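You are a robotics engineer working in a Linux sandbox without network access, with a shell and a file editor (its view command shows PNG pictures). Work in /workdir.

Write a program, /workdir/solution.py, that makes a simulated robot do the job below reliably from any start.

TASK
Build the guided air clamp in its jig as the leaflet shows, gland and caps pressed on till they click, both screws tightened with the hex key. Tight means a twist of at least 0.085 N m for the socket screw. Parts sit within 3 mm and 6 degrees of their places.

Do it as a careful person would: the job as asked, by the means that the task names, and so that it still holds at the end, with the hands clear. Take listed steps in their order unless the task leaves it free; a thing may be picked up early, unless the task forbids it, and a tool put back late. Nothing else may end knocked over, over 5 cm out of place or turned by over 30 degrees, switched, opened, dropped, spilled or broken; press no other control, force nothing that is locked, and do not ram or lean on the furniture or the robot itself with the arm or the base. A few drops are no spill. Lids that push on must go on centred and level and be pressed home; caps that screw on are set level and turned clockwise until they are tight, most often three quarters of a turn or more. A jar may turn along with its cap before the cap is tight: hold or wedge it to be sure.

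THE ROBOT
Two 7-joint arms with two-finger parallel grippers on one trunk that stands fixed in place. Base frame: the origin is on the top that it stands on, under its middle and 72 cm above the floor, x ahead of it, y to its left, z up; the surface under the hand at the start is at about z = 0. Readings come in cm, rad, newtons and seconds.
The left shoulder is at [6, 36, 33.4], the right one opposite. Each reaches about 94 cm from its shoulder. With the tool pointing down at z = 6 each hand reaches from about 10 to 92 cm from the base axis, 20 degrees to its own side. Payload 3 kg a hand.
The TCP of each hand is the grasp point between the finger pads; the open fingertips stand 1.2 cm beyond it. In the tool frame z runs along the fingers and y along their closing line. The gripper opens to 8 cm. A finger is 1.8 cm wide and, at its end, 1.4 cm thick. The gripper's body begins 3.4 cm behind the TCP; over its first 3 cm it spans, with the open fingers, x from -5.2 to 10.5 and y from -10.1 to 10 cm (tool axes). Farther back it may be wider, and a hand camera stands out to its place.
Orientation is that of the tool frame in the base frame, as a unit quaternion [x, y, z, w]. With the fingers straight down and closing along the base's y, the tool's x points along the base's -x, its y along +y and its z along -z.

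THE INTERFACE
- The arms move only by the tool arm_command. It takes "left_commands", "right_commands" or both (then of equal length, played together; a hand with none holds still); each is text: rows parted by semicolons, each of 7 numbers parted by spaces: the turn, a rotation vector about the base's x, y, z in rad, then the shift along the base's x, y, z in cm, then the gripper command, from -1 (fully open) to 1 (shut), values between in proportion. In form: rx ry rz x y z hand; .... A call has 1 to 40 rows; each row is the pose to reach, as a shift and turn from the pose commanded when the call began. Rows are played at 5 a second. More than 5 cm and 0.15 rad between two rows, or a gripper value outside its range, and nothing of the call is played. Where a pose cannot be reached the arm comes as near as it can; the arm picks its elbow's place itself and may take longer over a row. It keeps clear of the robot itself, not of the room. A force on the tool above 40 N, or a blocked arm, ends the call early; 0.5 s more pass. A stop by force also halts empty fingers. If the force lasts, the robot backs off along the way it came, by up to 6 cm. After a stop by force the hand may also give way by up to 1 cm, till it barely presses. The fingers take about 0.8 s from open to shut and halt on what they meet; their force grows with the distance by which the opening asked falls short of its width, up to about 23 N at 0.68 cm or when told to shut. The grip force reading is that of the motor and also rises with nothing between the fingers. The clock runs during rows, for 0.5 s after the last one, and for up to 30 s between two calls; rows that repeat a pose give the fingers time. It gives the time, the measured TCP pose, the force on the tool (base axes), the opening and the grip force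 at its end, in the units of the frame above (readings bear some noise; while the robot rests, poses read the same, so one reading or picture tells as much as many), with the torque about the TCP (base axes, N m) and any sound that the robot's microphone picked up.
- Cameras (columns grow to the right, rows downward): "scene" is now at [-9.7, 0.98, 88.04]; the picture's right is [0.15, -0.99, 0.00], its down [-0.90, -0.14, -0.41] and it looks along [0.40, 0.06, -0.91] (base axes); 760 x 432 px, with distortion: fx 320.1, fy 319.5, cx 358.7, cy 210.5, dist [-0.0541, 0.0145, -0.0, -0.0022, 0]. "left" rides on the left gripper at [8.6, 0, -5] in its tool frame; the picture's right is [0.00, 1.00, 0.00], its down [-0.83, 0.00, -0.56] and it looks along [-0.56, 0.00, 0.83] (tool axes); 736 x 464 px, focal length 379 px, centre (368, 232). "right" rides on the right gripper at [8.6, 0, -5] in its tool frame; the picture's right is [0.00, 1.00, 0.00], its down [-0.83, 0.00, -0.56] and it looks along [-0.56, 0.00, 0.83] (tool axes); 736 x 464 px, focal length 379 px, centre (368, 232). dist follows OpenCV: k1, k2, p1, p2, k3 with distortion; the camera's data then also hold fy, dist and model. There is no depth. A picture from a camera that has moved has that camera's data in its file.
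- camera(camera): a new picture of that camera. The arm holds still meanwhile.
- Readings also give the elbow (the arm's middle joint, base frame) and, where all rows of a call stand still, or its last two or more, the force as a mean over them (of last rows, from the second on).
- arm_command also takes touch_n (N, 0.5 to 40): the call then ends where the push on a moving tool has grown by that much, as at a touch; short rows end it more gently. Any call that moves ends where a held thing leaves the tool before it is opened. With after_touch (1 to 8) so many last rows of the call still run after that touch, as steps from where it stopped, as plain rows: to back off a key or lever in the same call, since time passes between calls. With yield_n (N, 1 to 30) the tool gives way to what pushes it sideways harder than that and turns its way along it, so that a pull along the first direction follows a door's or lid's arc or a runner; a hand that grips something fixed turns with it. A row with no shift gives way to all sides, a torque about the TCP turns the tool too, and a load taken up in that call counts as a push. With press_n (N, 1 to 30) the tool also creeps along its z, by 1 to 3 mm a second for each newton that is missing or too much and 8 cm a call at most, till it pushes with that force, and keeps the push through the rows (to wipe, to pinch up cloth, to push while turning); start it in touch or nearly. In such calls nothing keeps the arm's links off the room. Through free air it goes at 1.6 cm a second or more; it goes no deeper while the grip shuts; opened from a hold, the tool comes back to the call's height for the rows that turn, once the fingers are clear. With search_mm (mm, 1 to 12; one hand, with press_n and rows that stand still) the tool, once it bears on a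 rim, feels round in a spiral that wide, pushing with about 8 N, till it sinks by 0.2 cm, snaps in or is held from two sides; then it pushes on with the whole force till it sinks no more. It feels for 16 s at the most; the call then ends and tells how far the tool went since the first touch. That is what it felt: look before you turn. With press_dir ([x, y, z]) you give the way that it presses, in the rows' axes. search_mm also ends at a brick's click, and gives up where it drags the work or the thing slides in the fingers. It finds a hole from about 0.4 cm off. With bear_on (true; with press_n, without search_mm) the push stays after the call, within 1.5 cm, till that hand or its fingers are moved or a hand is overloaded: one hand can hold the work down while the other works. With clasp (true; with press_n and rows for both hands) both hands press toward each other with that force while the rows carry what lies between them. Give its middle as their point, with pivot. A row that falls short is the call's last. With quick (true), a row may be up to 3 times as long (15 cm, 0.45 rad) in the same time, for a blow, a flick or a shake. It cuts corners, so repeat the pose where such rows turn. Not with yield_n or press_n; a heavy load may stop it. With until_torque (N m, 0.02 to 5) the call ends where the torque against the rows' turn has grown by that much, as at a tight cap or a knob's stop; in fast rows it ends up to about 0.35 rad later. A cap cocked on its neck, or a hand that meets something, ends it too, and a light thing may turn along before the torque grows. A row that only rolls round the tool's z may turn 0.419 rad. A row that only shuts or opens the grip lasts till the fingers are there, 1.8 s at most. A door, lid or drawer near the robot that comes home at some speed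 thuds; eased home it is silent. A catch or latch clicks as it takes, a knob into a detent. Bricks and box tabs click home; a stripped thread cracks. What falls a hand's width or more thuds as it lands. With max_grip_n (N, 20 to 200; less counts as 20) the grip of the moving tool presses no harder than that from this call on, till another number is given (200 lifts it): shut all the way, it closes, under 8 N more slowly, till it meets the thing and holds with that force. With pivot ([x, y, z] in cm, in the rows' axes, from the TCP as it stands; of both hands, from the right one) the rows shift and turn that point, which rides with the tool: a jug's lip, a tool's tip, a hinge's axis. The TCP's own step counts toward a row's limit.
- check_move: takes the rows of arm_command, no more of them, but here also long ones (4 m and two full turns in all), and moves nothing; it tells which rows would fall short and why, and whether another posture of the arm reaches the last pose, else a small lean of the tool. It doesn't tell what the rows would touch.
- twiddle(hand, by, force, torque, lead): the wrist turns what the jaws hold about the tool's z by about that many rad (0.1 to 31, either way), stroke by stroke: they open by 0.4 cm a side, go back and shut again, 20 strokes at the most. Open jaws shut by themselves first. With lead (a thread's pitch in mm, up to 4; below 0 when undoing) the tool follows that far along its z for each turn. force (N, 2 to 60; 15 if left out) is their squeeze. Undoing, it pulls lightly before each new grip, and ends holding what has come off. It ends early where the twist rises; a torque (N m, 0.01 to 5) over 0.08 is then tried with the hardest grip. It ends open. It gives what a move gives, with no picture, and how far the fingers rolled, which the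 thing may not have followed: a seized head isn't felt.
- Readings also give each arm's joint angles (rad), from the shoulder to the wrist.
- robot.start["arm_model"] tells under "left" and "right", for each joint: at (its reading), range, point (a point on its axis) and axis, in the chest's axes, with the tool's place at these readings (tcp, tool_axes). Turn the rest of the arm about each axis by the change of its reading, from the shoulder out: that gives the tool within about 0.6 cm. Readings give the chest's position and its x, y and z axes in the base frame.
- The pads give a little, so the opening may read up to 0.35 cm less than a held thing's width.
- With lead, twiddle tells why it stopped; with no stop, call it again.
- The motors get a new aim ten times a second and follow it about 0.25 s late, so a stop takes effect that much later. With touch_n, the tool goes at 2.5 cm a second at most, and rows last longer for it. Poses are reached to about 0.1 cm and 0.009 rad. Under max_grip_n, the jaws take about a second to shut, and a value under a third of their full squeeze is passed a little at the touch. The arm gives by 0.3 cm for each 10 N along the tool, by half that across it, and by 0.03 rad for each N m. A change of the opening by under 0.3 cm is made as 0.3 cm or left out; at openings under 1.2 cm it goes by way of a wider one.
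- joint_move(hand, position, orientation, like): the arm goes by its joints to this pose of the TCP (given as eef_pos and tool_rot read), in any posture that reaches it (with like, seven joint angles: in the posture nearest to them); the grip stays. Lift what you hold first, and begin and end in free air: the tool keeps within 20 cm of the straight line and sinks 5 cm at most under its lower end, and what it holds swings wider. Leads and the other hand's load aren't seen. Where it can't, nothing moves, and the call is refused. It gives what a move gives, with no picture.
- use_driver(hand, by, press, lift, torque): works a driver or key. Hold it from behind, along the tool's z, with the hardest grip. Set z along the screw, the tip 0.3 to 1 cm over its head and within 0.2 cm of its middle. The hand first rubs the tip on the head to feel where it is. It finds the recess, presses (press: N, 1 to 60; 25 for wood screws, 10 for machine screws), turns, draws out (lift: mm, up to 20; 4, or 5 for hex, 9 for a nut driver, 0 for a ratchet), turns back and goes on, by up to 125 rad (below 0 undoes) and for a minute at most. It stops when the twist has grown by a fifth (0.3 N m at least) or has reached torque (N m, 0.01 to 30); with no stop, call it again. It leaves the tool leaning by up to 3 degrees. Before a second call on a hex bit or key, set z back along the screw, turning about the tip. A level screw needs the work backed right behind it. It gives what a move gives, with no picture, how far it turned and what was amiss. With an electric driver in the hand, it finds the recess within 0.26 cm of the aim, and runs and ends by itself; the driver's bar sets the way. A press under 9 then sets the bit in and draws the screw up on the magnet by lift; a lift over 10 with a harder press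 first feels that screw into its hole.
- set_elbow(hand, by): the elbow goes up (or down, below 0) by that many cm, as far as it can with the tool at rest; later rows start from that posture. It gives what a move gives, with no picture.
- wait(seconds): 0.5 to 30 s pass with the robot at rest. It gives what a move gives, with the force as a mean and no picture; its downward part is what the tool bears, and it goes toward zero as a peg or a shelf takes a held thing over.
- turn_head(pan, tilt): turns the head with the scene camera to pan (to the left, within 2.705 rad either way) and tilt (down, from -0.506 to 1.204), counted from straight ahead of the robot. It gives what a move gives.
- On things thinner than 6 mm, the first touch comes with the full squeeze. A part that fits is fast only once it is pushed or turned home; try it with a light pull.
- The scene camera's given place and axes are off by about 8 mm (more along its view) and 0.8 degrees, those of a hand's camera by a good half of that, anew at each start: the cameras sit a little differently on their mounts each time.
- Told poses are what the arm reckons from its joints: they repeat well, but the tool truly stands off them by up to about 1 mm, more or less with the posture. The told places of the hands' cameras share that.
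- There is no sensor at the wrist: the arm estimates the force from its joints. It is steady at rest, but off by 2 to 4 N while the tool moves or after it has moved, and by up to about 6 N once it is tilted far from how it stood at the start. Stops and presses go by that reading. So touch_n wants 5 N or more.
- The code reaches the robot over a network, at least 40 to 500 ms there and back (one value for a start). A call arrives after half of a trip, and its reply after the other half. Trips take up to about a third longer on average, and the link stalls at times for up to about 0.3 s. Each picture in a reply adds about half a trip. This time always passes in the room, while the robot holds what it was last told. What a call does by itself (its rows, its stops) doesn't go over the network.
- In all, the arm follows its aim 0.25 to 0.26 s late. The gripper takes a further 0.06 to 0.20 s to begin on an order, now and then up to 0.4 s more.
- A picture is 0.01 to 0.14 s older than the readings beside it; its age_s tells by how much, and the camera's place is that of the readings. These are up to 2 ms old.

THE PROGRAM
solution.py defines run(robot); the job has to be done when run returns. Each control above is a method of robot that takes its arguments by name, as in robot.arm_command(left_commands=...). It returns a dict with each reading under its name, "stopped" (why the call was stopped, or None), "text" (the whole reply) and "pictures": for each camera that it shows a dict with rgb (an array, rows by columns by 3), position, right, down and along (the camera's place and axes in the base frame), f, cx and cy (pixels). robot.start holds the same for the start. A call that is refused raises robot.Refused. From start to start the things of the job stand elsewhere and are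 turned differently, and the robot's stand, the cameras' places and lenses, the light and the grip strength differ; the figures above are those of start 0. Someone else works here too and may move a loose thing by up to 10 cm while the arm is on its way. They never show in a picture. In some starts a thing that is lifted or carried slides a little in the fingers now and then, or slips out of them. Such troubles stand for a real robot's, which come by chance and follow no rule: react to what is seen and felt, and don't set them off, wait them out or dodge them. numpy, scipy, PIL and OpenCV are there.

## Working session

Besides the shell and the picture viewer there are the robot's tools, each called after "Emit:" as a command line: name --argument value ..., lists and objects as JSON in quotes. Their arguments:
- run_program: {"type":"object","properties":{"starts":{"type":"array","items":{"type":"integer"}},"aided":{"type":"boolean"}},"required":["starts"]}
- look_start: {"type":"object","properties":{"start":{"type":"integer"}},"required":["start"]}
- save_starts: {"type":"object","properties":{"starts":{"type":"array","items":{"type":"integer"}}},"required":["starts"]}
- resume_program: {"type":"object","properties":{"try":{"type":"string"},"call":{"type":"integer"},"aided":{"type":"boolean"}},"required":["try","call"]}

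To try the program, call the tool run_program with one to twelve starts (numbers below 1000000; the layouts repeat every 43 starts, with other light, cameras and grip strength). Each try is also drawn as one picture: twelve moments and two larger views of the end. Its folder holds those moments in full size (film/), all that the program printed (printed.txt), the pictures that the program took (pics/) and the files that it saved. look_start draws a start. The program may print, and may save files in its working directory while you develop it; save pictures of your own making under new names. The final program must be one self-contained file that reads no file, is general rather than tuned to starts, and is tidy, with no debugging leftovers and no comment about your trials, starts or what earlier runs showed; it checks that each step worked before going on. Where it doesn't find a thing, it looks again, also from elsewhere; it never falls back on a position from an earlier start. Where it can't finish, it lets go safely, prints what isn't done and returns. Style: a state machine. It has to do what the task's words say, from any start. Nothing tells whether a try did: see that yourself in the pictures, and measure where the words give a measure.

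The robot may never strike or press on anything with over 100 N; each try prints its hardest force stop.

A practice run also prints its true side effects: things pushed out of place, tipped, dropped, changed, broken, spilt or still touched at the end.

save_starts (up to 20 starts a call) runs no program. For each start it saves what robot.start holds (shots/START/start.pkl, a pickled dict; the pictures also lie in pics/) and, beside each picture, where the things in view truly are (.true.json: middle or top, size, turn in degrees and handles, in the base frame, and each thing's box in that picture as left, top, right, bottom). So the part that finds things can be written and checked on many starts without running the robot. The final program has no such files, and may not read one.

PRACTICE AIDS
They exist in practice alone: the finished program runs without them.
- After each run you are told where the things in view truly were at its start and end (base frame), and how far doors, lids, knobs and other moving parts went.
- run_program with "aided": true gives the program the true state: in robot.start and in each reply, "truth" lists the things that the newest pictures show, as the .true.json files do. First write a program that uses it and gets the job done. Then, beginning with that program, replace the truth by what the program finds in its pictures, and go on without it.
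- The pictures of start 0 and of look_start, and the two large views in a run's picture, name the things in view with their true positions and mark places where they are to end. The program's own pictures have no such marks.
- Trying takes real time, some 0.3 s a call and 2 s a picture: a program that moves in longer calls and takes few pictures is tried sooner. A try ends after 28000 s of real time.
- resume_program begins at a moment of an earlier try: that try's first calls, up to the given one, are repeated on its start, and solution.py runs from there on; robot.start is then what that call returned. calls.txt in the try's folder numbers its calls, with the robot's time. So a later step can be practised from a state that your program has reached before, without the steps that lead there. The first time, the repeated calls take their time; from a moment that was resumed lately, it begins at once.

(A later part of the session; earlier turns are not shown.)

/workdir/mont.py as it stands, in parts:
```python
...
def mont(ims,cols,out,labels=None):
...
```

```bash
cd /workdir; ls; ls src runs | head -80; cat src/a_geom.py src/b_shape.py
```

```text
cal2.pkl
lib0.py
meas.py
mont.py
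pics
runs
shots
solution.py
src
start0
t.py
t2.py
v
runs:
002_start1
005_start0
006_start2
007_start2
008_start2
009_start2
010_start0
010_start13
010_start16
010_start17
010_start25
010_start3
010_start35
010_start36
010_start40
010_start41
010_start8
010_start9

src:
a_geom.py
b_shape.py
c_view.py
e_kin.py
x_test_arm.py
import cv2
import numpy as np
from scipy import ndimage
from scipy.spatial.transform import Rotation

UP = np.array([0.0, 0.0, 1.0])
SIDES = ("left", "right")


# ---------------------------------------------------------------- geometry

def turn(vector):
    """Rotation matrix of a rotation vector."""
    return Rotation.from_rotvec(vector).as_matrix()


def turn_vector(matrix):
    return Rotation.from_matrix(matrix).as_rotvec()


def frame(position=(0, 0, 0), rotation=None):
    """Homogeneous 4 x 4 pose."""
    pose = np.eye(4)
    pose[:3, 3] = position
    if rotation is not None:
        pose[:3, :3] = rotation
    return pose


def upright(x, y, z=0.0, yaw=0.0):
    return frame((x, y, z), turn(UP * yaw))


def inverse(pose):
    return frame(-pose[:3, :3].T @ pose[:3, 3], pose[:3, :3].T)


def apply(pose, points):
    return np.asarray(points, float) @ pose[:3, :3].T + pose[:3, 3]


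def shifted(pose, shift):
    return frame(pose[:3, 3] + shift, pose[:3, :3])


def raised(pose, height):
    return shifted(pose, UP * height)


def yaw_of(pose):
    return np.arctan2(pose[1, 0], pose[0, 0])


def wrap(angle, period=2 * np.pi):
    return (angle + period / 2) % period - period / 2


def unit(vectors):
    return vectors / np.maximum(np.linalg.norm(vectors, axis=-1, keepdims=True), 1e-9)


def tool_axes(yaw, tilt):
    """Tool pointing down with a level closing line; a positive tilt lifts the camera's side."""
    return turn(UP * yaw) @ turn([0, tilt, 0]) @ np.diag([-1.0, 1.0, -1.0])


# ------------------------------------------------------------------ shapes

def box(x, y, length, width, foot, top):
    """A solid is (is round, centre, half sizes)."""
    return False, np.array([x, y, (foot + top) / 2]), np.array([length, width, top - foot]) / 2


def disc(x, y, diameter, foot, top):
    return (True,) + box(x, y, diameter, diameter, foot, top)[1:]


def circle(x, y, diameter, z):
    """An edge is (points, tangents)."""
    angles = np.linspace(0, 2 * np.pi, 32, endpoint=False)
    spokes = np.c_[np.cos(angles), np.sin(angles), 0 * angles]
    return spokes * diameter / 2 + (x, y, z), np.cross(UP, spokes)


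def line(start, end):
    start, end = np.array(start, float), np.array(end, float)
    count = int(np.clip(round(np.linalg.norm(end - start) * 3.1), 3, 16))
    points = start + (np.arange(count)[:, None] + 0.5) / count * (end - start)
    return points, np.tile(unit(end - start), (count, 1))


def rectangle(x, y, length, width, z):
    corners = [(x + i * length / 2, y + j * width / 2, z) for i, j in ((1, 1), (-1, 1), (-1, -1), (1, -1))]
    return [line(corners[i - 1], corners[i]) for i in range(4)]


def solid_edges(solid):
    is_round, (x, y, z), (a, b, c) = solid
    if is_round:
        return [circle(x, y, 2 * a, z + c), circle(x, y, 2 * a, z - c)]
    posts = [line((x + i * a, y + j * b, z - c), (x + i * a, y + j * b, z + c)) for i in (-1, 1) for j in (-1, 1)]
    return rectangle(x, y, 2 * a, 2 * b, z + c) + rectangle(x, y, 2 * a, 2 * b, z - c) + posts


def solid_corners(solid):
    is_round, centre, half = solid
    if is_round:
        return np.vstack([points[::2] for points, _ in solid_edges(solid)])
    return centre + half * np.array([(i, j, k) for i in (-1, 1) for j in (-1, 1) for k in (-1, 1)])


def hidden(points, eye, solids):
    """Which points one of the solids hides from the eye."""
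    rays = eye - points
    rays = np.where(np.abs(rays) < 1e-6, 1e-6, rays)
    result = np.zeros(len(points), bool)
    for is_round, centre, half in solids:
        start, half = points - centre, half - 0.02
        first, second = (-half - start) / rays, (half - start) / rays
        enter, leave = np.minimum(first, second).max(1), np.maximum(first, second).min(1)
        if is_round:
            square = (rays[:, :2] ** 2).sum(1)
            middle = -(start[:, :2] * rays[:, :2]).sum(1) / square
            spread = middle ** 2 - ((start[:, :2] ** 2).sum(1) - half[0] ** 2) / square
            root = np.sign(spread) * np.sqrt(np.abs(spread))
            enter, leave = np.maximum(enter, middle - root), np.minimum(leave, middle + root)
        result |= np.maximum(enter, 0) < np.minimum(leave, 1)
    return result


class Shape:
    """Boxes and upright cylinders, with the edges that a picture shows of them."""

    def __init__(self, solids, marks=(), plain=()):
        self.solids = list(solids) + list(plain)
        self.rounds = [solid for solid in solids if solid[0]]
        self.edges = [edge for solid in solids for edge in solid_edges(solid)] + list(marks)
        self.corners = [solid_corners(solid) for solid in self.solids]
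        self.height = max(centre[2] + half[2] for _, centre, half in self.solids)
        self.radius = max(np.hypot(*corners[:, :2].T).max() for corners in self.corners)

    def outline(self, eye):
        """Points and tangents of all edges, with the cylinders' flanks as seen from the eye."""
        edges = list(self.edges)
        for _, centre, half in self.rounds:
            away = eye[:2] - centre[:2]
            spread = np.arccos(min(1, half[0] / max(np.linalg.norm(away), 1e-6)))
            for angle in np.arctan2(away[1], away[0]) + np.array([-spread, spread]):
                middle = centre + half[0] * np.array([np.cos(angle), np.sin(angle), 0])
                edges.append(line(middle - UP * half[2], middle + UP * half[2]))
        return np.vstack([edge[0] for edge in edges]), np.vstack([edge[1] for edge in edges])


def finger_solids(opening):
    solids = []
    for sign in (-1, 1):
        inner = sign * opening / 2
        solids += [box(0, inner + sign * 0.68, 1.85, 1.4, -0.7, 1.2),
                   box(0, inner + sign * 1.25, 2.1, 1.4, -1.6, -0.6),
                   box(0, inner + sign * 1.7, 2.2, 1.5, -3.4, -1.6)]
    return solids
```

```bash
cd /workdir; cat src/c_view.py src/e_kin.py src/x_test_arm.py meas.py mont.py
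```

```text
# ---------------------------------------------------------------- pictures

class View:
    """A hand camera's picture with the poses of camera and tool."""

    def __init__(self, picture, mount, opening):
        self.rgb = np.asarray(picture["rgb"], np.float32)
        self.smooth = cv2.GaussianBlur(self.rgb, (0, 0), 0.8)
        self.size = np.array(self.rgb.shape[1::-1])
        self.focal = picture["f"]
        self.centre = np.array([picture["cx"], picture["cy"]]) - 0.5
        axes = turn(turn_vector(np.array([picture[key] for key in ("right", "down", "along")], float).T))
        self.told = frame(picture["position"], axes)
        self.pose = self.told @ mount
        self.tool = self.told @ inverse(CAMERA)
        self.opening = opening
        self.screens = []

    def project(self, points, pose=None):
        local = apply(inverse(self.pose if pose is None else pose), points)
        return local[..., :2] / np.maximum(local[..., 2:], 0.5) * self.focal + self.centre

    def on_level(self, pixels, z):
        """Where the rays of the pixels meet a height."""
        flat = (np.asarray(pixels, float) - self.centre) / self.focal
        rays = np.concatenate([flat, np.ones_like(flat[..., :1])], -1) @ self.pose[:3, :3].T
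        return self.pose[:3, 3] + rays * (z - self.pose[2, 3]) / np.minimum(rays[..., 2:], -0.02)

    def inside(self, pixels, border=3):
        return ((pixels > border) & (pixels < self.size - 1 - border)).all(-1)

    def covered(self, points):
        """Which points lie behind the fingers or behind other known things."""
        fingers = [(False, centre, half + 0.06) for _, centre, half in finger_solids(self.opening)]
        result = np.zeros(len(points), bool)
        for solids, pose in [(fingers, self.tool)] + self.screens:
            back = inverse(pose)
            result |= hidden(apply(back, points), apply(back, self.pose[:3, 3]), solids)
        return result

    def contrast(self, pixels, normals, offsets):
        """Relative colour step across each normal, at each offset along it."""
        spots = pixels[:, None] + normals[:, None] * offsets[:, None]
        before, after = (cv2.remap(self.smooth, (spots + normals[:, None] * side).astype(np.float32), None,
                                   cv2.INTER_LINEAR, borderMode=cv2.BORDER_REPLICATE) for side in (-0.8, 0.8))
        level = (before + after).mean((1, 2))[:, None] / 2
        return np.linalg.norm(after - before, axis=2) / (level + 30)


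def trace(view, shape, pose, camera=None, visibility=True):
    """Pixels of a shape's edges; with visibility also their normals and which of them show."""
    camera = view.pose if camera is None else camera
    eye = apply(inverse(pose), camera[:3, 3])
    points, tangents = shape.outline(eye)
    world = apply(pose, points)
    pixels = view.project(world, camera)
    if not visibility:
        return pixels
    along = view.project(apply(pose, points + 0.01 * tangents), camera) - pixels
    shown = view.inside(pixels) & ~hidden(points, eye, shape.solids) & ~view.covered(world)
    shown &= np.linalg.norm(along, axis=1) > 0.03
    return pixels, unit(along[:, ::-1] * (1, -1)), shown


def edge_offsets(view, pixels, normals, reach):
    """Offset to the best edge near each pixel, and how distinct that edge is (0 to 1)."""
    offsets = np.arange(-reach - 1, reach + 1.01, 0.5)
    steps = view.contrast(pixels, normals, offsets)
    middle = steps[:, 1:-1]
    peaks = (middle >= steps[:, :-2]) & (middle > steps[:, 2:])
    merit = peaks * np.sqrt(middle) * np.exp(-0.7 * (offsets[1:-1] / reach) ** 2)
    rows, best = np.arange(len(pixels)), merit.argmax(1) + 1
    low, top, high = steps[rows, best - 1], steps[rows, best], steps[rows, best + 1]
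    fine = np.clip(0.25 * (high - low) / np.maximum(2 * top - low - high, 1e-6), -0.3, 0.3)
    return offsets[best] + fine, np.clip((top - 0.04) / 0.12, 0, 1) * peaks[rows, best - 1]


def align(scene, spread, reaches=(4, 3, 2, 1.5, 1.5)):
    """Fits parameters so that edges fall on the pictures' edges.

    scene(parameters) lists (view, shape, pose, camera pose); spread is each parameter's
    expected size. Returns the parameters, the share of edge points found and their number."""
    spread = np.asarray(spread, float)
    values = np.zeros(len(spread))
    share, count = 0.0, 0
    for reach in reaches:
        items = scene(values)
        nudged = [scene(values + step) for step in np.diag(spread * 1e-3)]
        slopes, offsets, weights = [], [], []
        for index, item in enumerate(items):
            pixels, normals, shown = trace(*item)
            if not shown.any():
                continue
            offset, weight = edge_offsets(item[0], pixels[shown], normals[shown], reach)
            moves = np.array([trace(*other[index], visibility=False) - pixels for other in nudged])
            slopes.append((moves * normals).sum(2).T[shown] * 1e3)
            offsets.append(offset)
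            weights.append(weight)
        if not slopes:
            return values, 0.0, 0
        slopes, offsets, weights = np.vstack(slopes), np.concatenate(offsets), np.concatenate(weights)
        step, rest = np.zeros(len(spread)), offsets
        for scale in (reach, reach / 2, reach / 3):
            trust = weights / (1 + (rest / scale) ** 2) ** 2 / 2
            step = np.linalg.solve(slopes.T @ (slopes * trust[:, None]) + np.eye(len(spread)),
                                   slopes.T @ (trust * offsets) - values / spread)
            rest = offsets - slopes @ step
        values = values + step * spread
        share, count = float(np.mean((weights > 0.2) & (np.abs(rest) < 1.3))), len(rest)
    return values, share, count


def nudge(pose, change, about=(0, 0, 0)):
    """The pose after a shift and a turn (six numbers, base axes) about one of its points."""
    point = apply(pose, about)
    rotation = turn(change[3:6])
    return frame(point + change[:3] - rotation @ point, rotation) @ pose


# -------------------------------------------------------------- kinematics

class Chain:
    """Forward and inverse kinematics of one arm, for many postures at once."""

    def __init__(self, model, chest):
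        self.zero = np.array(model["at"], float)
        self.low, self.high = np.array(model["range"], float).T
        self.points = apply(chest, model["point"])
        self.axes = unit(np.array(model["axis"], float) @ chest[:3, :3].T)
        self.tool = chest @ frame(model["tcp"], np.array(model["tool_axes"], float).T)
        self.base = self.points[0]
        self.mirror = np.sign(self.axes[0, 2])

    def forward(self, joints):
        """Tool poses (n, 4, 4), points on the joints (n, 7, 3) and their axes (n, 7, 3)."""
        joints = np.atleast_2d(joints)
        pose = np.tile(np.eye(4), (len(joints), 1, 1))
        points, axes = [], []
        for point, axis, angle in zip(self.points, self.axes, (joints - self.zero).T):
            points.append(pose[:, :3, :3] @ point + pose[:, :3, 3])
            axes.append(pose[:, :3, :3] @ axis)
            step = np.tile(np.eye(4), (len(joints), 1, 1))
            step[:, :3, :3] = turn(angle[:, None] * axis)
            step[:, :3, 3] = point - step[:, :3, :3] @ point
            pose = pose @ step
        return pose @ self.tool, np.stack(points, 1), np.stack(axes, 1)

    def seed(self, poses):
        """Elbow-up postures that point toward the poses."""
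        wrist = poses[:, :3, 3] - 20.7 * poses[:, :3, 2] - self.base
        bearing = np.arctan2(wrist[:, 1], wrist[:, 0])
        joints = np.tile([0.0, 0.2, 0.0, 2.3, 0.0, 0.9, 0.0], (len(poses), 1))
        joints[:, 0] = self.mirror * bearing
        yaw = np.arctan2(-poses[:, 0, 1], poses[:, 1, 1])
        middle = (self.low[6] + self.high[6]) / 2
        joints[:, 6] = middle + wrap(self.mirror * (bearing - yaw) - middle)
        return np.clip(joints, self.low + 0.1, self.high - 0.1)

    def solve(self, poses, start=None, rounds=45):
        """Postures for the poses and their margin to the joints' ends (negative: not reached)."""
        poses = np.asarray(poses)
        joints = self.seed(poses) if start is None else np.array(np.broadcast_to(start, (len(poses), 7)))
        for left in range(rounds, -1, -1):
            tool, points, axes = self.forward(joints)
            error = np.c_[(poses[:, :3, 3] - tool[:, :3, 3]) / 30,
                          turn_vector(poses[:, :3, :3] @ tool[:, :3, :3].transpose(0, 2, 1))]
            if left == 0:
                break
            jacobian = np.concatenate([np.cross(axes, tool[:, None, :3, 3] - points) / 30, axes], 2)
            forward = jacobian.transpose(0, 2, 1)
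            back = jacobian @ np.linalg.inv(forward @ jacobian + 2e-3 * np.eye(6))
            wish = np.maximum(self.low + 0.35 - joints, 0) - np.maximum(joints - self.high + 0.35, 0)
            wish[:, 2] -= 0.25 * joints[:, 2]
            wish *= 0.6 * (left > 5)
            step = wish + (back @ (error - (forward @ wish[..., None])[..., 0])[..., None])[..., 0]
            step /= np.maximum(1, np.abs(step).max(1, keepdims=True) / 0.35)
            joints = np.clip(joints + step, self.low, self.high)
        margin = np.minimum(joints - self.low, self.high - joints).min(1)
        return joints, np.where(np.linalg.norm(error, axis=1) < 0.004, margin, -1.0)

import pickle
np.set_printoptions(precision=3,suppress=True,linewidth=170)
CAM=np.array([8.6,0,-5]); ALONG=np.array([-0.5614,0,0.8275])
class A:
    n=0
    def __init__(s,robot,side):
        s.r=robot; s.side=side; st=robot.start; s.take(st); s.g=-1
        s.c=Chain(st['arm_model'][side],frame(st['chest position'],np.array(st['chest axes']).T))
    def take(s,r):
        s.last=r; h=s.side
        s.pose=frame(r[h+'_eef_pos'],Rotation.from_quat(r[h+'_tool_rot']).as_matrix())
        s.q=np.array(r[h+'_joint angles']); s.w=r[h+'_gripper_width']; s.f=np.array(r[h+'_force']); s.gf=r[h+'_grasp_force']
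        if r['stopped']: print('   stopped:',r['stopped'][:150])
        return r
    def jm(s,pose):
        q,m=s.c.solve([pose])
        t=s.last['clock']
        try:
            r=s.take(s.r.joint_move(hand=s.side,position=[float(v) for v in pose[:3,3]],orientation=[float(v) for v in Rotation.from_matrix(pose[:3,:3]).as_quat()],like=[float(v) for v in q[0]]))
        except s.r.Refused as e:
            print('refused',e); return
        print('jm',s.side,m,'err',s.err(pose),'dq',s.q-q[0],'t',round(r['clock']-t,1))
    def err(s,pose): return np.r_[s.pose[:3,3]-pose[:3,3],turn_vector(s.pose[:3,:3]@pose[:3,:3].T)]
    def go(s,pose,w=None,step=4.0,hold=1,**kw):
        if w is not None: s.g=1-w/4
        rv=turn_vector(pose[:3,:3]@s.pose[:3,:3].T); d=pose[:3,3]-s.pose[:3,3]
        n=max(1,int(np.ceil(max(np.linalg.norm(d)/step,np.linalg.norm(rv)/0.13))))
        rows=[np.r_[rv*min(1,(i+1)/n),d*min(1,(i+1)/n),s.g] for i in range(n+hold)]
        txt=';'.join(' '.join('%.4f'%v for v in r) for r in rows)
        return s.take(s.r.arm_command(**{s.side+'_commands':txt},**kw))
    def view(s,target,yaw,tilt,dist):
        R=tool_axes(yaw,tilt); return frame(np.array(target)-R@(CAM+ALONG*dist),R)
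    def snap(s,tag=''):
        r=s.r.camera(camera=s.side); pic=r['pictures'][s.side]; A.n+=1
        pickle.dump({'pic':pic,'tool':s.pose,'side':s.side,'tag':tag,'truth':r.get('truth'),'w':s.w},open(f'snap{A.n:03d}.pkl','wb'))
        cv2.imwrite(f'snap{A.n:03d}.png',pic['rgb'][:,:,::-1]); s.truth=r.get('truth')
        return pic
def park(a):
    sg=1 if a.side=='left' else -1
    a.jm(frame((12,sg*72,42),tool_axes(sg*1.4,0)))
import pickle,glob
import numpy as np
np.set_printoptions(precision=3,suppress=True,linewidth=170)
for f in ('a_geom','b_shape','c_view'): exec(open(f'src/{f}.py').read())
CAMERA=frame((8.61,0,-5.02),np.array([[0,-0.827,-0.5622],[1,0,0],[0,-0.5622,0.827]]))
def load(run,i,mount=np.eye(4)):
    d=pickle.load(open(f'runs/{run}/snap{i:03d}.pkl','rb')); return View(d['pic'],mount,d.get('w',8))
def draw(item,zoom=3,pad=15):
    v,sh,pose,cam=item
    px,n,shown=trace(*item)
    lo=np.maximum(px.min(0)-pad,0).astype(int); hi=np.minimum(px.max(0)+pad,v.size).astype(int)
    im=cv2.resize(np.ascontiguousarray(v.rgb[lo[1]:hi[1],lo[0]:hi[0],::-1]).astype(np.uint8),None,fx=zoom,fy=zoom,interpolation=cv2.INTER_CUBIC)
    for p in px[shown]: cv2.circle(im,tuple(np.round((p-lo+0.5)*zoom-0.5).astype(int)),1,(255,0,255),-1)
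    return im
def cam_of(v,c): return v.told@frame(c[:3],turn(c[3:6]))
import cv2,numpy as np,sys
def mont(ims,cols,out,labels=None):
    h=max(i.shape[0] for i in ims); w=max(i.shape[1] for i in ims)
    rows=(len(ims)+cols-1)//cols
    M=np.zeros((rows*h,cols*w,3),np.uint8)
    for k,i in enumerate(ims):
        r,c=divmod(k,cols); M[r*h:r*h+i.shape[0],c*w:c*w+i.shape[1]]=i
        if labels: cv2.putText(M,str(labels[k]),(c*w+3,r*h+14),0,0.5,(0,255,255),1)
    cv2.imwrite(out,M)
```

View /workdir/start0/pics/000_scene.png

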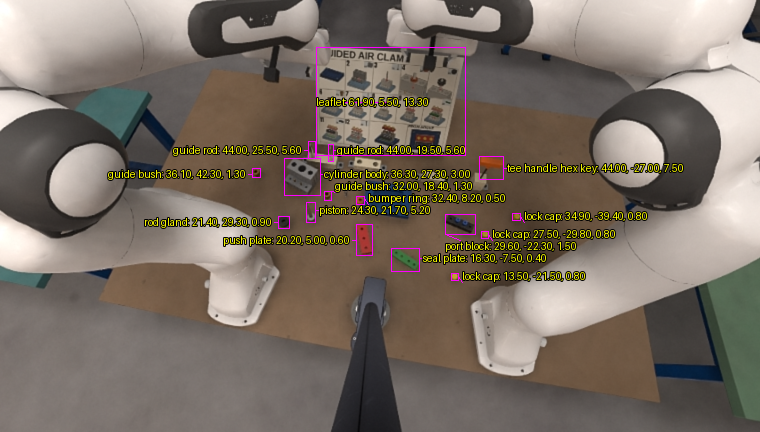

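```bash
cd /workdir; ls runs/010_start0 runs/010_start0/pics | head -70; cat shots/0/pics/*scene*.true.json | head -60; python -c "
import cv2
from mont import mont
ims=[cv2.imread(f'runs/010_start0/snap{i:03d}.png') for i in (1,2,3,4,11,12,13,14)]
mont(ims,2,'v/a.png',[1,2,3,4,11,12,13,14])"
```

```text
runs/010_start0:
calls.txt
film
film.png
pics
printed.txt
snap001.pkl
snap001.png
snap002.pkl
snap002.png
snap003.pkl
snap003.png
snap004.pkl
snap004.png
snap005.pkl
snap005.png
snap006.pkl
snap006.png
snap007.pkl
snap007.png
snap008.pkl
snap008.png
snap009.pkl
snap009.png
snap010.pkl
snap010.png
snap011.pkl
snap011.png
snap012.pkl
snap012.png
snap013.pkl
snap013.png
snap014.pkl
snap014.png
snap015.pkl
snap015.png
snap016.pkl
snap016.png
snap017.pkl
snap017.png
snap018.pkl
snap018.png
snap019.pkl
snap019.png
snap020.pkl
snap020.png
solution.py

runs/010_start0/pics:
000_left.json
000_left.png
000_right.json
000_right.png
000_scene.json
000_scene.png
006_left.json
006_left.png
008_left.json
008_left.png
011_left.json
011_left.png
013_left.json
013_left.png
016_left.json
016_left.png
018_left.json
018_left.png
020_left.json
020_left.png
023_left.json
{"time_s": 0.0, "things": [{"name": "cylinder body", "centre": [36.3, 27.3, 3.0], "size": [8.8, 6.6, 6.0], "yaw": -110.0, "tilt": 0, "foot_top_z": [0.0, 6.0], "box": [284, 158, 320, 195]}, {"name": "piston", "centre": [24.3, 21.7, 5.2], "size": [2.4, 2.4, 10.4], "yaw": -67.0, "tilt": 0, "foot_top_z": [0.0, 10.4], "box": [306, 202, 315, 222]}, {"name": "bumper ring", "centre": [32.4, 8.2, 0.5], "size": [2.3, 2.3, 1.0], "yaw": -1.0, "tilt": 0, "foot_top_z": [0.0, 1.0], "box": [356, 196, 364, 204]}, {"name": "guide bush", "centre": [36.1, 42.3, 1.3], "size": [2.2, 2.2, 2.5], "yaw": -168.0, "tilt": 0, "foot_top_z": [0.0, 2.5], "box":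 [252, 168, 260, 177]}, {"name": "guide rod", "centre": [44.0, 25.5, 5.6], "size": [1.0, 1.0, 10.4], "yaw": -90.0, "tilt": 0, "foot_top_z": [0.4, 10.8], "box": [308, 141, 315, 158]}, {"name": "guide bush", "centre": [32.0, 18.4, 1.3], "size": [2.2, 2.2, 2.5], "yaw": -167.0, "tilt": 0, "foot_top_z": [0.0, 2.5], "box": [324, 191, 331, 200]}, {"name": "guide rod", "centre": [44.0, 19.5, 5.6], "size": [1.0, 1.0, 10.4], "yaw": -90.0, "tilt": 0, "foot_top_z": [0.4, 10.8], "box": [328, 144, 333, 161]}, {"name": "push plate", "centre": [20.2, 5.0, 0.6], "size": [8.8, 3.0, 1.2], "yaw": -160.0, "tilt": 0, "foot_top_z": [0.0, 1.2], "box": [356, 224, 372, 255]}, {"name": "seal plate", "centre": [16.3, -7.5, 0.4], "size": [8.0, 2.4, 0.7], "yaw": -116.0, "tilt": 0, "foot_top_z": [0.0, 0.7], "box": [391, 248, 419, 271]}, {"name": "port block", "centre": [29.6, -22.3, 1.5], "size": [8.0, 2.4, 3.0], "yaw": -106.0, "tilt": 0, "foot_top_z": [0.0, 3.0], "box": [445, 214, 475, 234]}, {"name": "rod gland", "centre": [21.4, 29.3, 0.9], "size": [3.3, 3.3, 1.8], "yaw": 80.0, "tilt": 0, "foot_top_z": [0.0, 1.8], "box": [278, 216, 289, 228]}, {"name": "lock cap", "centre": [34.9, -39.4, 0.8], "size": [1.8, 1.8, 1.5], "yaw": -73.0, "tilt": 0, "foot_top_z": [0.0, 1.5], "box": [512, 213, 520, 220]}, {"name": "lock cap", "centre": [13.5, -21.5, 0.8], "size": [1.8, 1.8, 1.5], "yaw": 127.0, "tilt": 0, "foot_top_z": [0.0, 1.5], "box": [451, 273, 458, 280]}, {"name": "lock cap", "centre": [27.5, -29.8, 0.8], "size": [1.8, 1.8, 1.5], "yaw": 160.0, "tilt": 0, "foot_top_z": [0.0, 1.5], "box": [481, 231, 488, 238]}, {"name": "leaflet", "centre": [61.9, 5.5, 13.3], "size": [42.0, 19.3, 26.5], "yaw": -87.0, "tilt": 0, "foot_top_z": [0.0, 26.5], "box": [316, 47, 465, 155]}, {"name": "tee handle hex key", "centre":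 [44.0, -27.0, 7.5], "size": [6.4, 2.0, 14.2], "yaw": -90.0, "tilt": 0, "foot_top_z": [0.4, 14.6], "box": [479, 156, 503, 179]}]}
```

View /workdir/v/a.png

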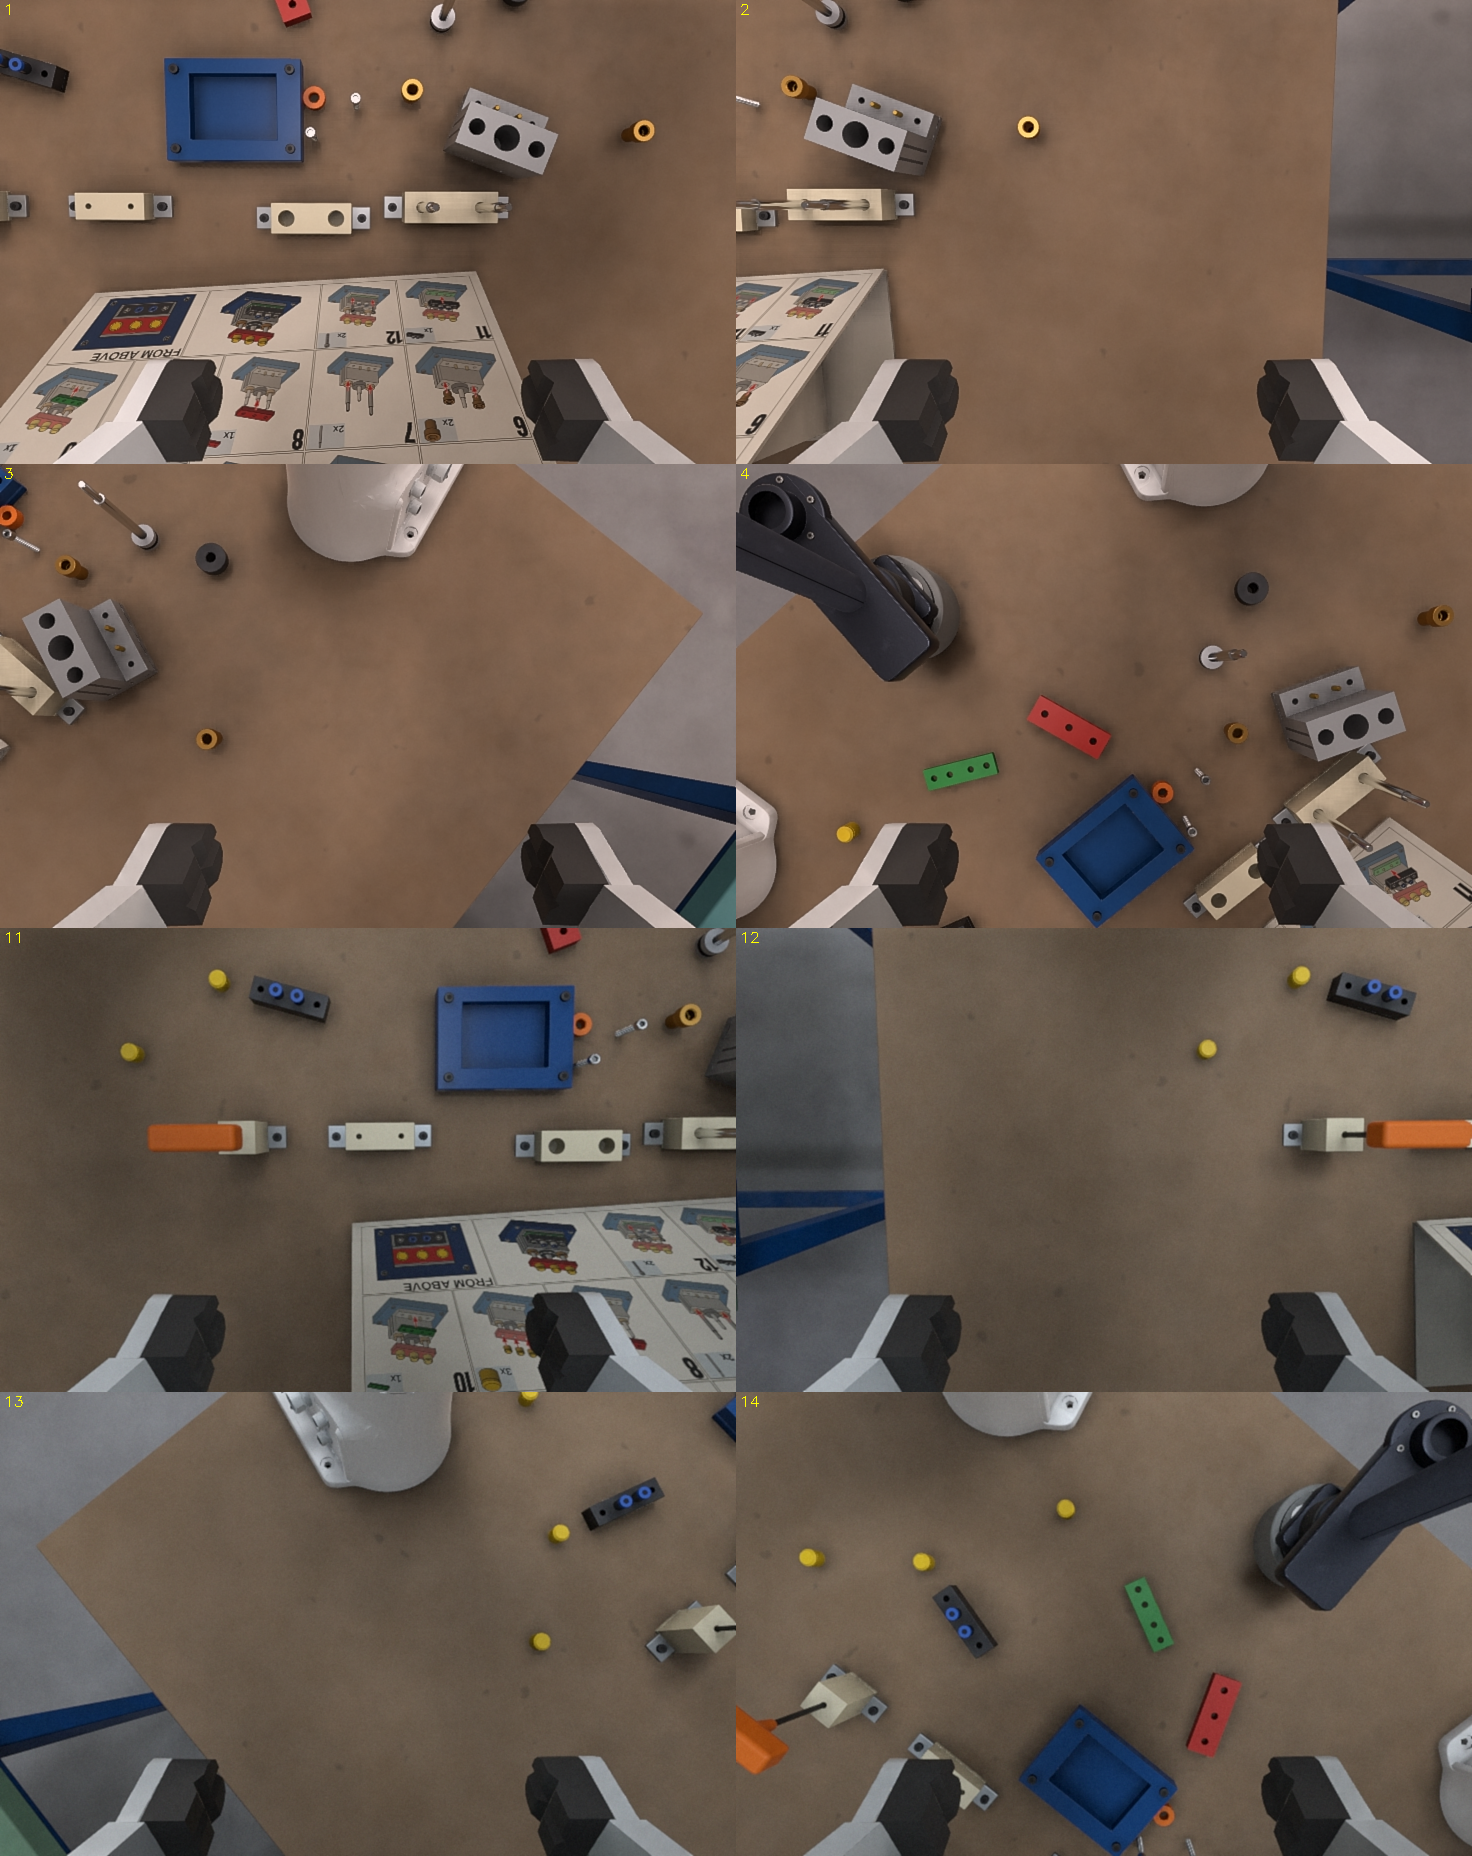

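```bash
cd /workdir; cat t2.py | head -60; cat solution.py | tail -45; python -c "
import cv2
from mont import mont
ims=[cv2.imread(f'runs/010_start0/snap{i:03d}.png') for i in (5,6,7,8,9,10)]
mont(ims,2,'v/a.png',[5,6,7,8,9,10])"
```

```text
exec(open('meas.py').read())
from mont import mont
cal=pickle.load(open('cal2.pkl','rb'))
def V(run,ids):
    o=[]
    for i in ids:
        d=pickle.load(open(f'runs/{run}/snap{i:03d}.pkl','rb')); c=cal[d.get('side',d.get('hand'))]
        o.append(load(run,i,frame(c[:3],turn(c[3:]))))
    return o
A,B='006_start2','008_start2'
ims=[]
def fit(name,views,pose,fn,D0,show=(0,),zoom=4,yaw=0.03):
    D0=np.array(D0,float); k=len(views)
    def scene(p):
        sh=fn(*(D0+p[3+2*k:])); 
        return [(v,sh,nudge(pose,np.r_[p[:2]+p[3+2*i:5+2*i],0,0,0,p[2]]),v.pose) for i,v in enumerate(views)]
    p0,share,n=align(scene,[.1,.1,yaw]+[.005]*2*k+[1e-4]*len(D0),(4,3,2))
    p,share,n=align(lambda d:scene(p0+d),[.1,.1,yaw]+[.005]*2*k+[.05]*len(D0),(3,2,2)+(1.5,)*8); p=p+p0
    print(name,p[:3],round(share,2),'\n   ',D0+p[3+2*k:])
    sc=scene(p)
    for i in show: ims.append(draw(sc[i],zoom,8))
d=np.radians
def body(L,W,H,ty,lw,lh,b,sx,sd,py,px,pd,ph,hx,hd):
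    return Shape([box(0,ty,L,W,0,H),box(0,ty-W/2-lw/2,L,lw,0,lh),disc(px,py,pd,lh,ph),disc(-px,py,pd,lh,ph)],[circle(0,ty,b,H),circle(sx,ty,sd,H),circle(-sx,ty,sd,H),circle(hx,py,hd,lh),circle(-hx,py,hd,lh)])
fit('body L,W,H,ty,lw,lh,b,sx,sd,py,px,pd,ph,hx,hd',V(B,[9,10,11,12])+V(A,[1,2,3,4,5,6]),upright(29.8,41.4,0,d(-8)),body,[8.8,4,6,1.3,2.6,1.8,2.5,3.0,1.6,-2.0,1.2,.5,2.9,2.9,.65],(2,8),2)
def piston(D,h,rd,sh,td,H): return Shape([disc(0,0,D,0,h),disc(0,0,rd,h,sh),disc(0,0,td,sh,H)])
fit('piston D,h,rd,sh,td,H',V(B,[9,11,12,13,14,23])+V(A,[1,2,4,5,6,11]),upright(29.6,24.4),piston,[2.4,1.0,1.0,8.2,.7,10.4],(9,),3,1e-5)
fit('ring D,h,d',V(B,[9,11,12,13,14])+V(A,[1,2,4,5,6]),upright(32.5,30),lambda D,h,dd:Shape([disc(0,0,D,0,h)],[circle(0,0,dd,h)]),[2.3,1,1.15],(8,),6,1e-5)
fit('gland D,z,H,sd,d',V(B,[12,23])+V(A,[11,12,4,24]),upright(15.5,12.6),lambda D,z,H,sd,dd:Shape([disc(0,0,D,z,H),disc(0,0,sd,0,z)],[circle(0,0,dd,H)]),[3.3,.9,1.8,2.4,1.15],(1,5),4,1e-5)
fit('bush D,z,H,sd,d',V(B,[16,17,22])+V(A,[19,20,21,33,34,35,36]),upright(35,-12.9),lambda D,z,H,sd,dd:Shape([disc(0,0,D,z,H),disc(0,0,sd,0,z)],[circle(0,0,dd,H)]),[2.2,1.7,2.5,1.5,1.2],(5,),5,1e-5)
fit('cap D,z,H,td',V(B,[12,22])+V(A,[13,14,21,35,36,11]),upright(29.2,11.5),lambda D,z,H,td:Shape([disc(0,0,D,0,z)],[circle(0,0,td,H)]),[1.8,1.3,1.5,1.5],(4,),5,1e-5)
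fit('push L,W,H,x,d',V(B,[22,23,15])+V(A,[23,24,11]),upright(21.4,2.9,0,d(32)),lambda L,W,H,x,dd:Shape([box(0,0,L,W,0,H)],[circle(i*x,0,dd,H) for i in (-1,0,1)]),[8.8,3,1.2,3,.85],(3,),2)
fit('seal L,W,H,x1,d1,x2,d2',V(B,[22,23,15])+V(A,[25,26,28,31]),upright(23,-16,0,d(30)),lambda L,W,H,x,dd,x2,d2:Shape([box(0,0,L,W,0,H)],[circle(i*x,0,dd,H) for i in (-1,1)]+[circle(i*x2,0,d2,H) for i in (-1,1)]),[8,2.4,.7,1.2,.65,2.9,.7],(3,),2)
fit('port L,W,H,x1,d1,T,x2,d2',V(B,[23])+V(A,[27,28,31,26,29]),upright(21.9,-30.4,0,d(160)),lambda L,W,H,x,dd,T,x2,d2:Shape([box(0,0,L,W,0,H)]+[disc(i*x,0,dd,H,T) for i in (-1,1)],[circle(i*x2,0,d2,H) for i in (-1,1)]),[8,2.4,1.8,1.1,1.25,3,2.9,.7],(0,1),3)
fit('screw D,z,H,sd',V(B,[23])+V(A,[33,34,31,29]),upright(32.1,-24.2),lambda D,z,H,sd:Shape([disc(0,0,D,z,H),disc(0,0,sd,0,z)]),[1,3.2,3.8,.6],(1,),5,1e-5)
fit('rod rd,sh,td,H',V(B,[13])+V(A,[7,9,5,1,3]),upright(44,25.5,0.4),lambda rd,sh,td,H:Shape([disc(0,0,rd,3,sh),disc(0,0,td,sh,H)]),[1,8.2,.7,10.4],(2,),4,1e-5)
mont(ims,5,'v/a.png')
        except s.r.Refused as e:
            print('refused',e); return
        if m[0]<0.1: print('jm',s.side,m,'err',s.err(pose),'dq',s.q-q[0],'t',round(r['clock']-t,1))
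    def err(s,pose): return np.r_[s.pose[:3,3]-pose[:3,3],turn_vector(s.pose[:3,:3]@pose[:3,:3].T)]
    def go(s,pose,w=None,step=4.0,hold=1,**kw):
        if w is not None: s.g=1-w/4
        rv=turn_vector(pose[:3,:3]@s.pose[:3,:3].T); d=pose[:3,3]-s.pose[:3,3]
        n=max(1,int(np.ceil(max(np.linalg.norm(d)/step,np.linalg.norm(rv)/0.13))))
        rows=[np.r_[rv*min(1,(i+1)/n),d*min(1,(i+1)/n),s.g] for i in range(n+hold)]
        txt=';'.join(' '.join('%.4f'%v for v in r) for r in rows)
        return s.take(s.r.arm_command(**{s.side+'_commands':txt},**kw))
    def view(s,target,yaw,tilt,dist):
        R=tool_axes(yaw,tilt); return frame(np.array(target)-R@(CAM+ALONG*dist),R)
    def snap(s,tag=''):
        r=s.r.camera(camera=s.side); pic=r['pictures'][s.side]; A.n+=1
        pickle.dump({'pic':pic,'tool':s.pose,'side':s.side,'tag':tag,'truth':r.get('truth'),'w':s.w},open(f'snap{A.n:03d}.pkl','wb'))
        cv2.imwrite(f'snap{A.n:03d}.png',pic['rgb'][:,:,::-1]); s.truth=r.get('truth')
        return pic
def park(a):
    sg=1 if a.side=='left' else -1
    a.jm(frame((12,sg*72,42),tool_axes(sg*1.4,0)))
def run(robot):
    L,R=A(robot,'left'),A(robot,'right')
    rods=[t['centre'] for t in robot.start['truth'] if t['name']=='guide rod']
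    J=np.array([rods[0][0]-10,max(r[1] for r in rods)-25.5,2])
    d=np.radians
    def cam(x,y,z,yaw,tilt):
        Rm=tool_axes(yaw,tilt); return frame(np.array([x,y,z])-Rm@CAM,Rm)
    def prk(a):
        sg=1 if a.side=='left' else -1
        a.jm(frame((6,sg*84,45),tool_axes(sg*1.57,0)))
    for a in (L,R): a.go(frame(np.r_[a.pose[:2,3],38],a.pose[:3,:3]))
    prk(R)
    for a,sg in ((L,1),(R,-1)):
        for x,y,yaw,tilt in ((44,14,0,30),(44,50,0,30),(24,54,40,38),(18,12,-40,30)):
            a.jm(cam(x,sg*y,42,d(sg*yaw),d(tilt))); a.snap('survey')
        az=np.arctan2(J[1]-sg*36,J[0]-6)
        for yaw,tilt,off in ((0,35,(0,7)),(0,5,(0,-6)),(60,35,(-3,-7)),(-70,30,(3,6)),(-150,35,(0,-5)),(-150,5,(0,6))):
            y=az+sg*d(yaw); Rm=tool_axes(y,d(tilt))
            aim=J+turn(UP*y)@np.r_[off,0]
            al=Rm@ALONG; cz=18.5+(Rm@CAM)[2]
            c=aim+al*(cz-aim[2])/al[2]
            a.jm(cam(*c,y,d(tilt))); a.snap('cal')
        a.go(raised(a.pose,14))
        prk(a)
```

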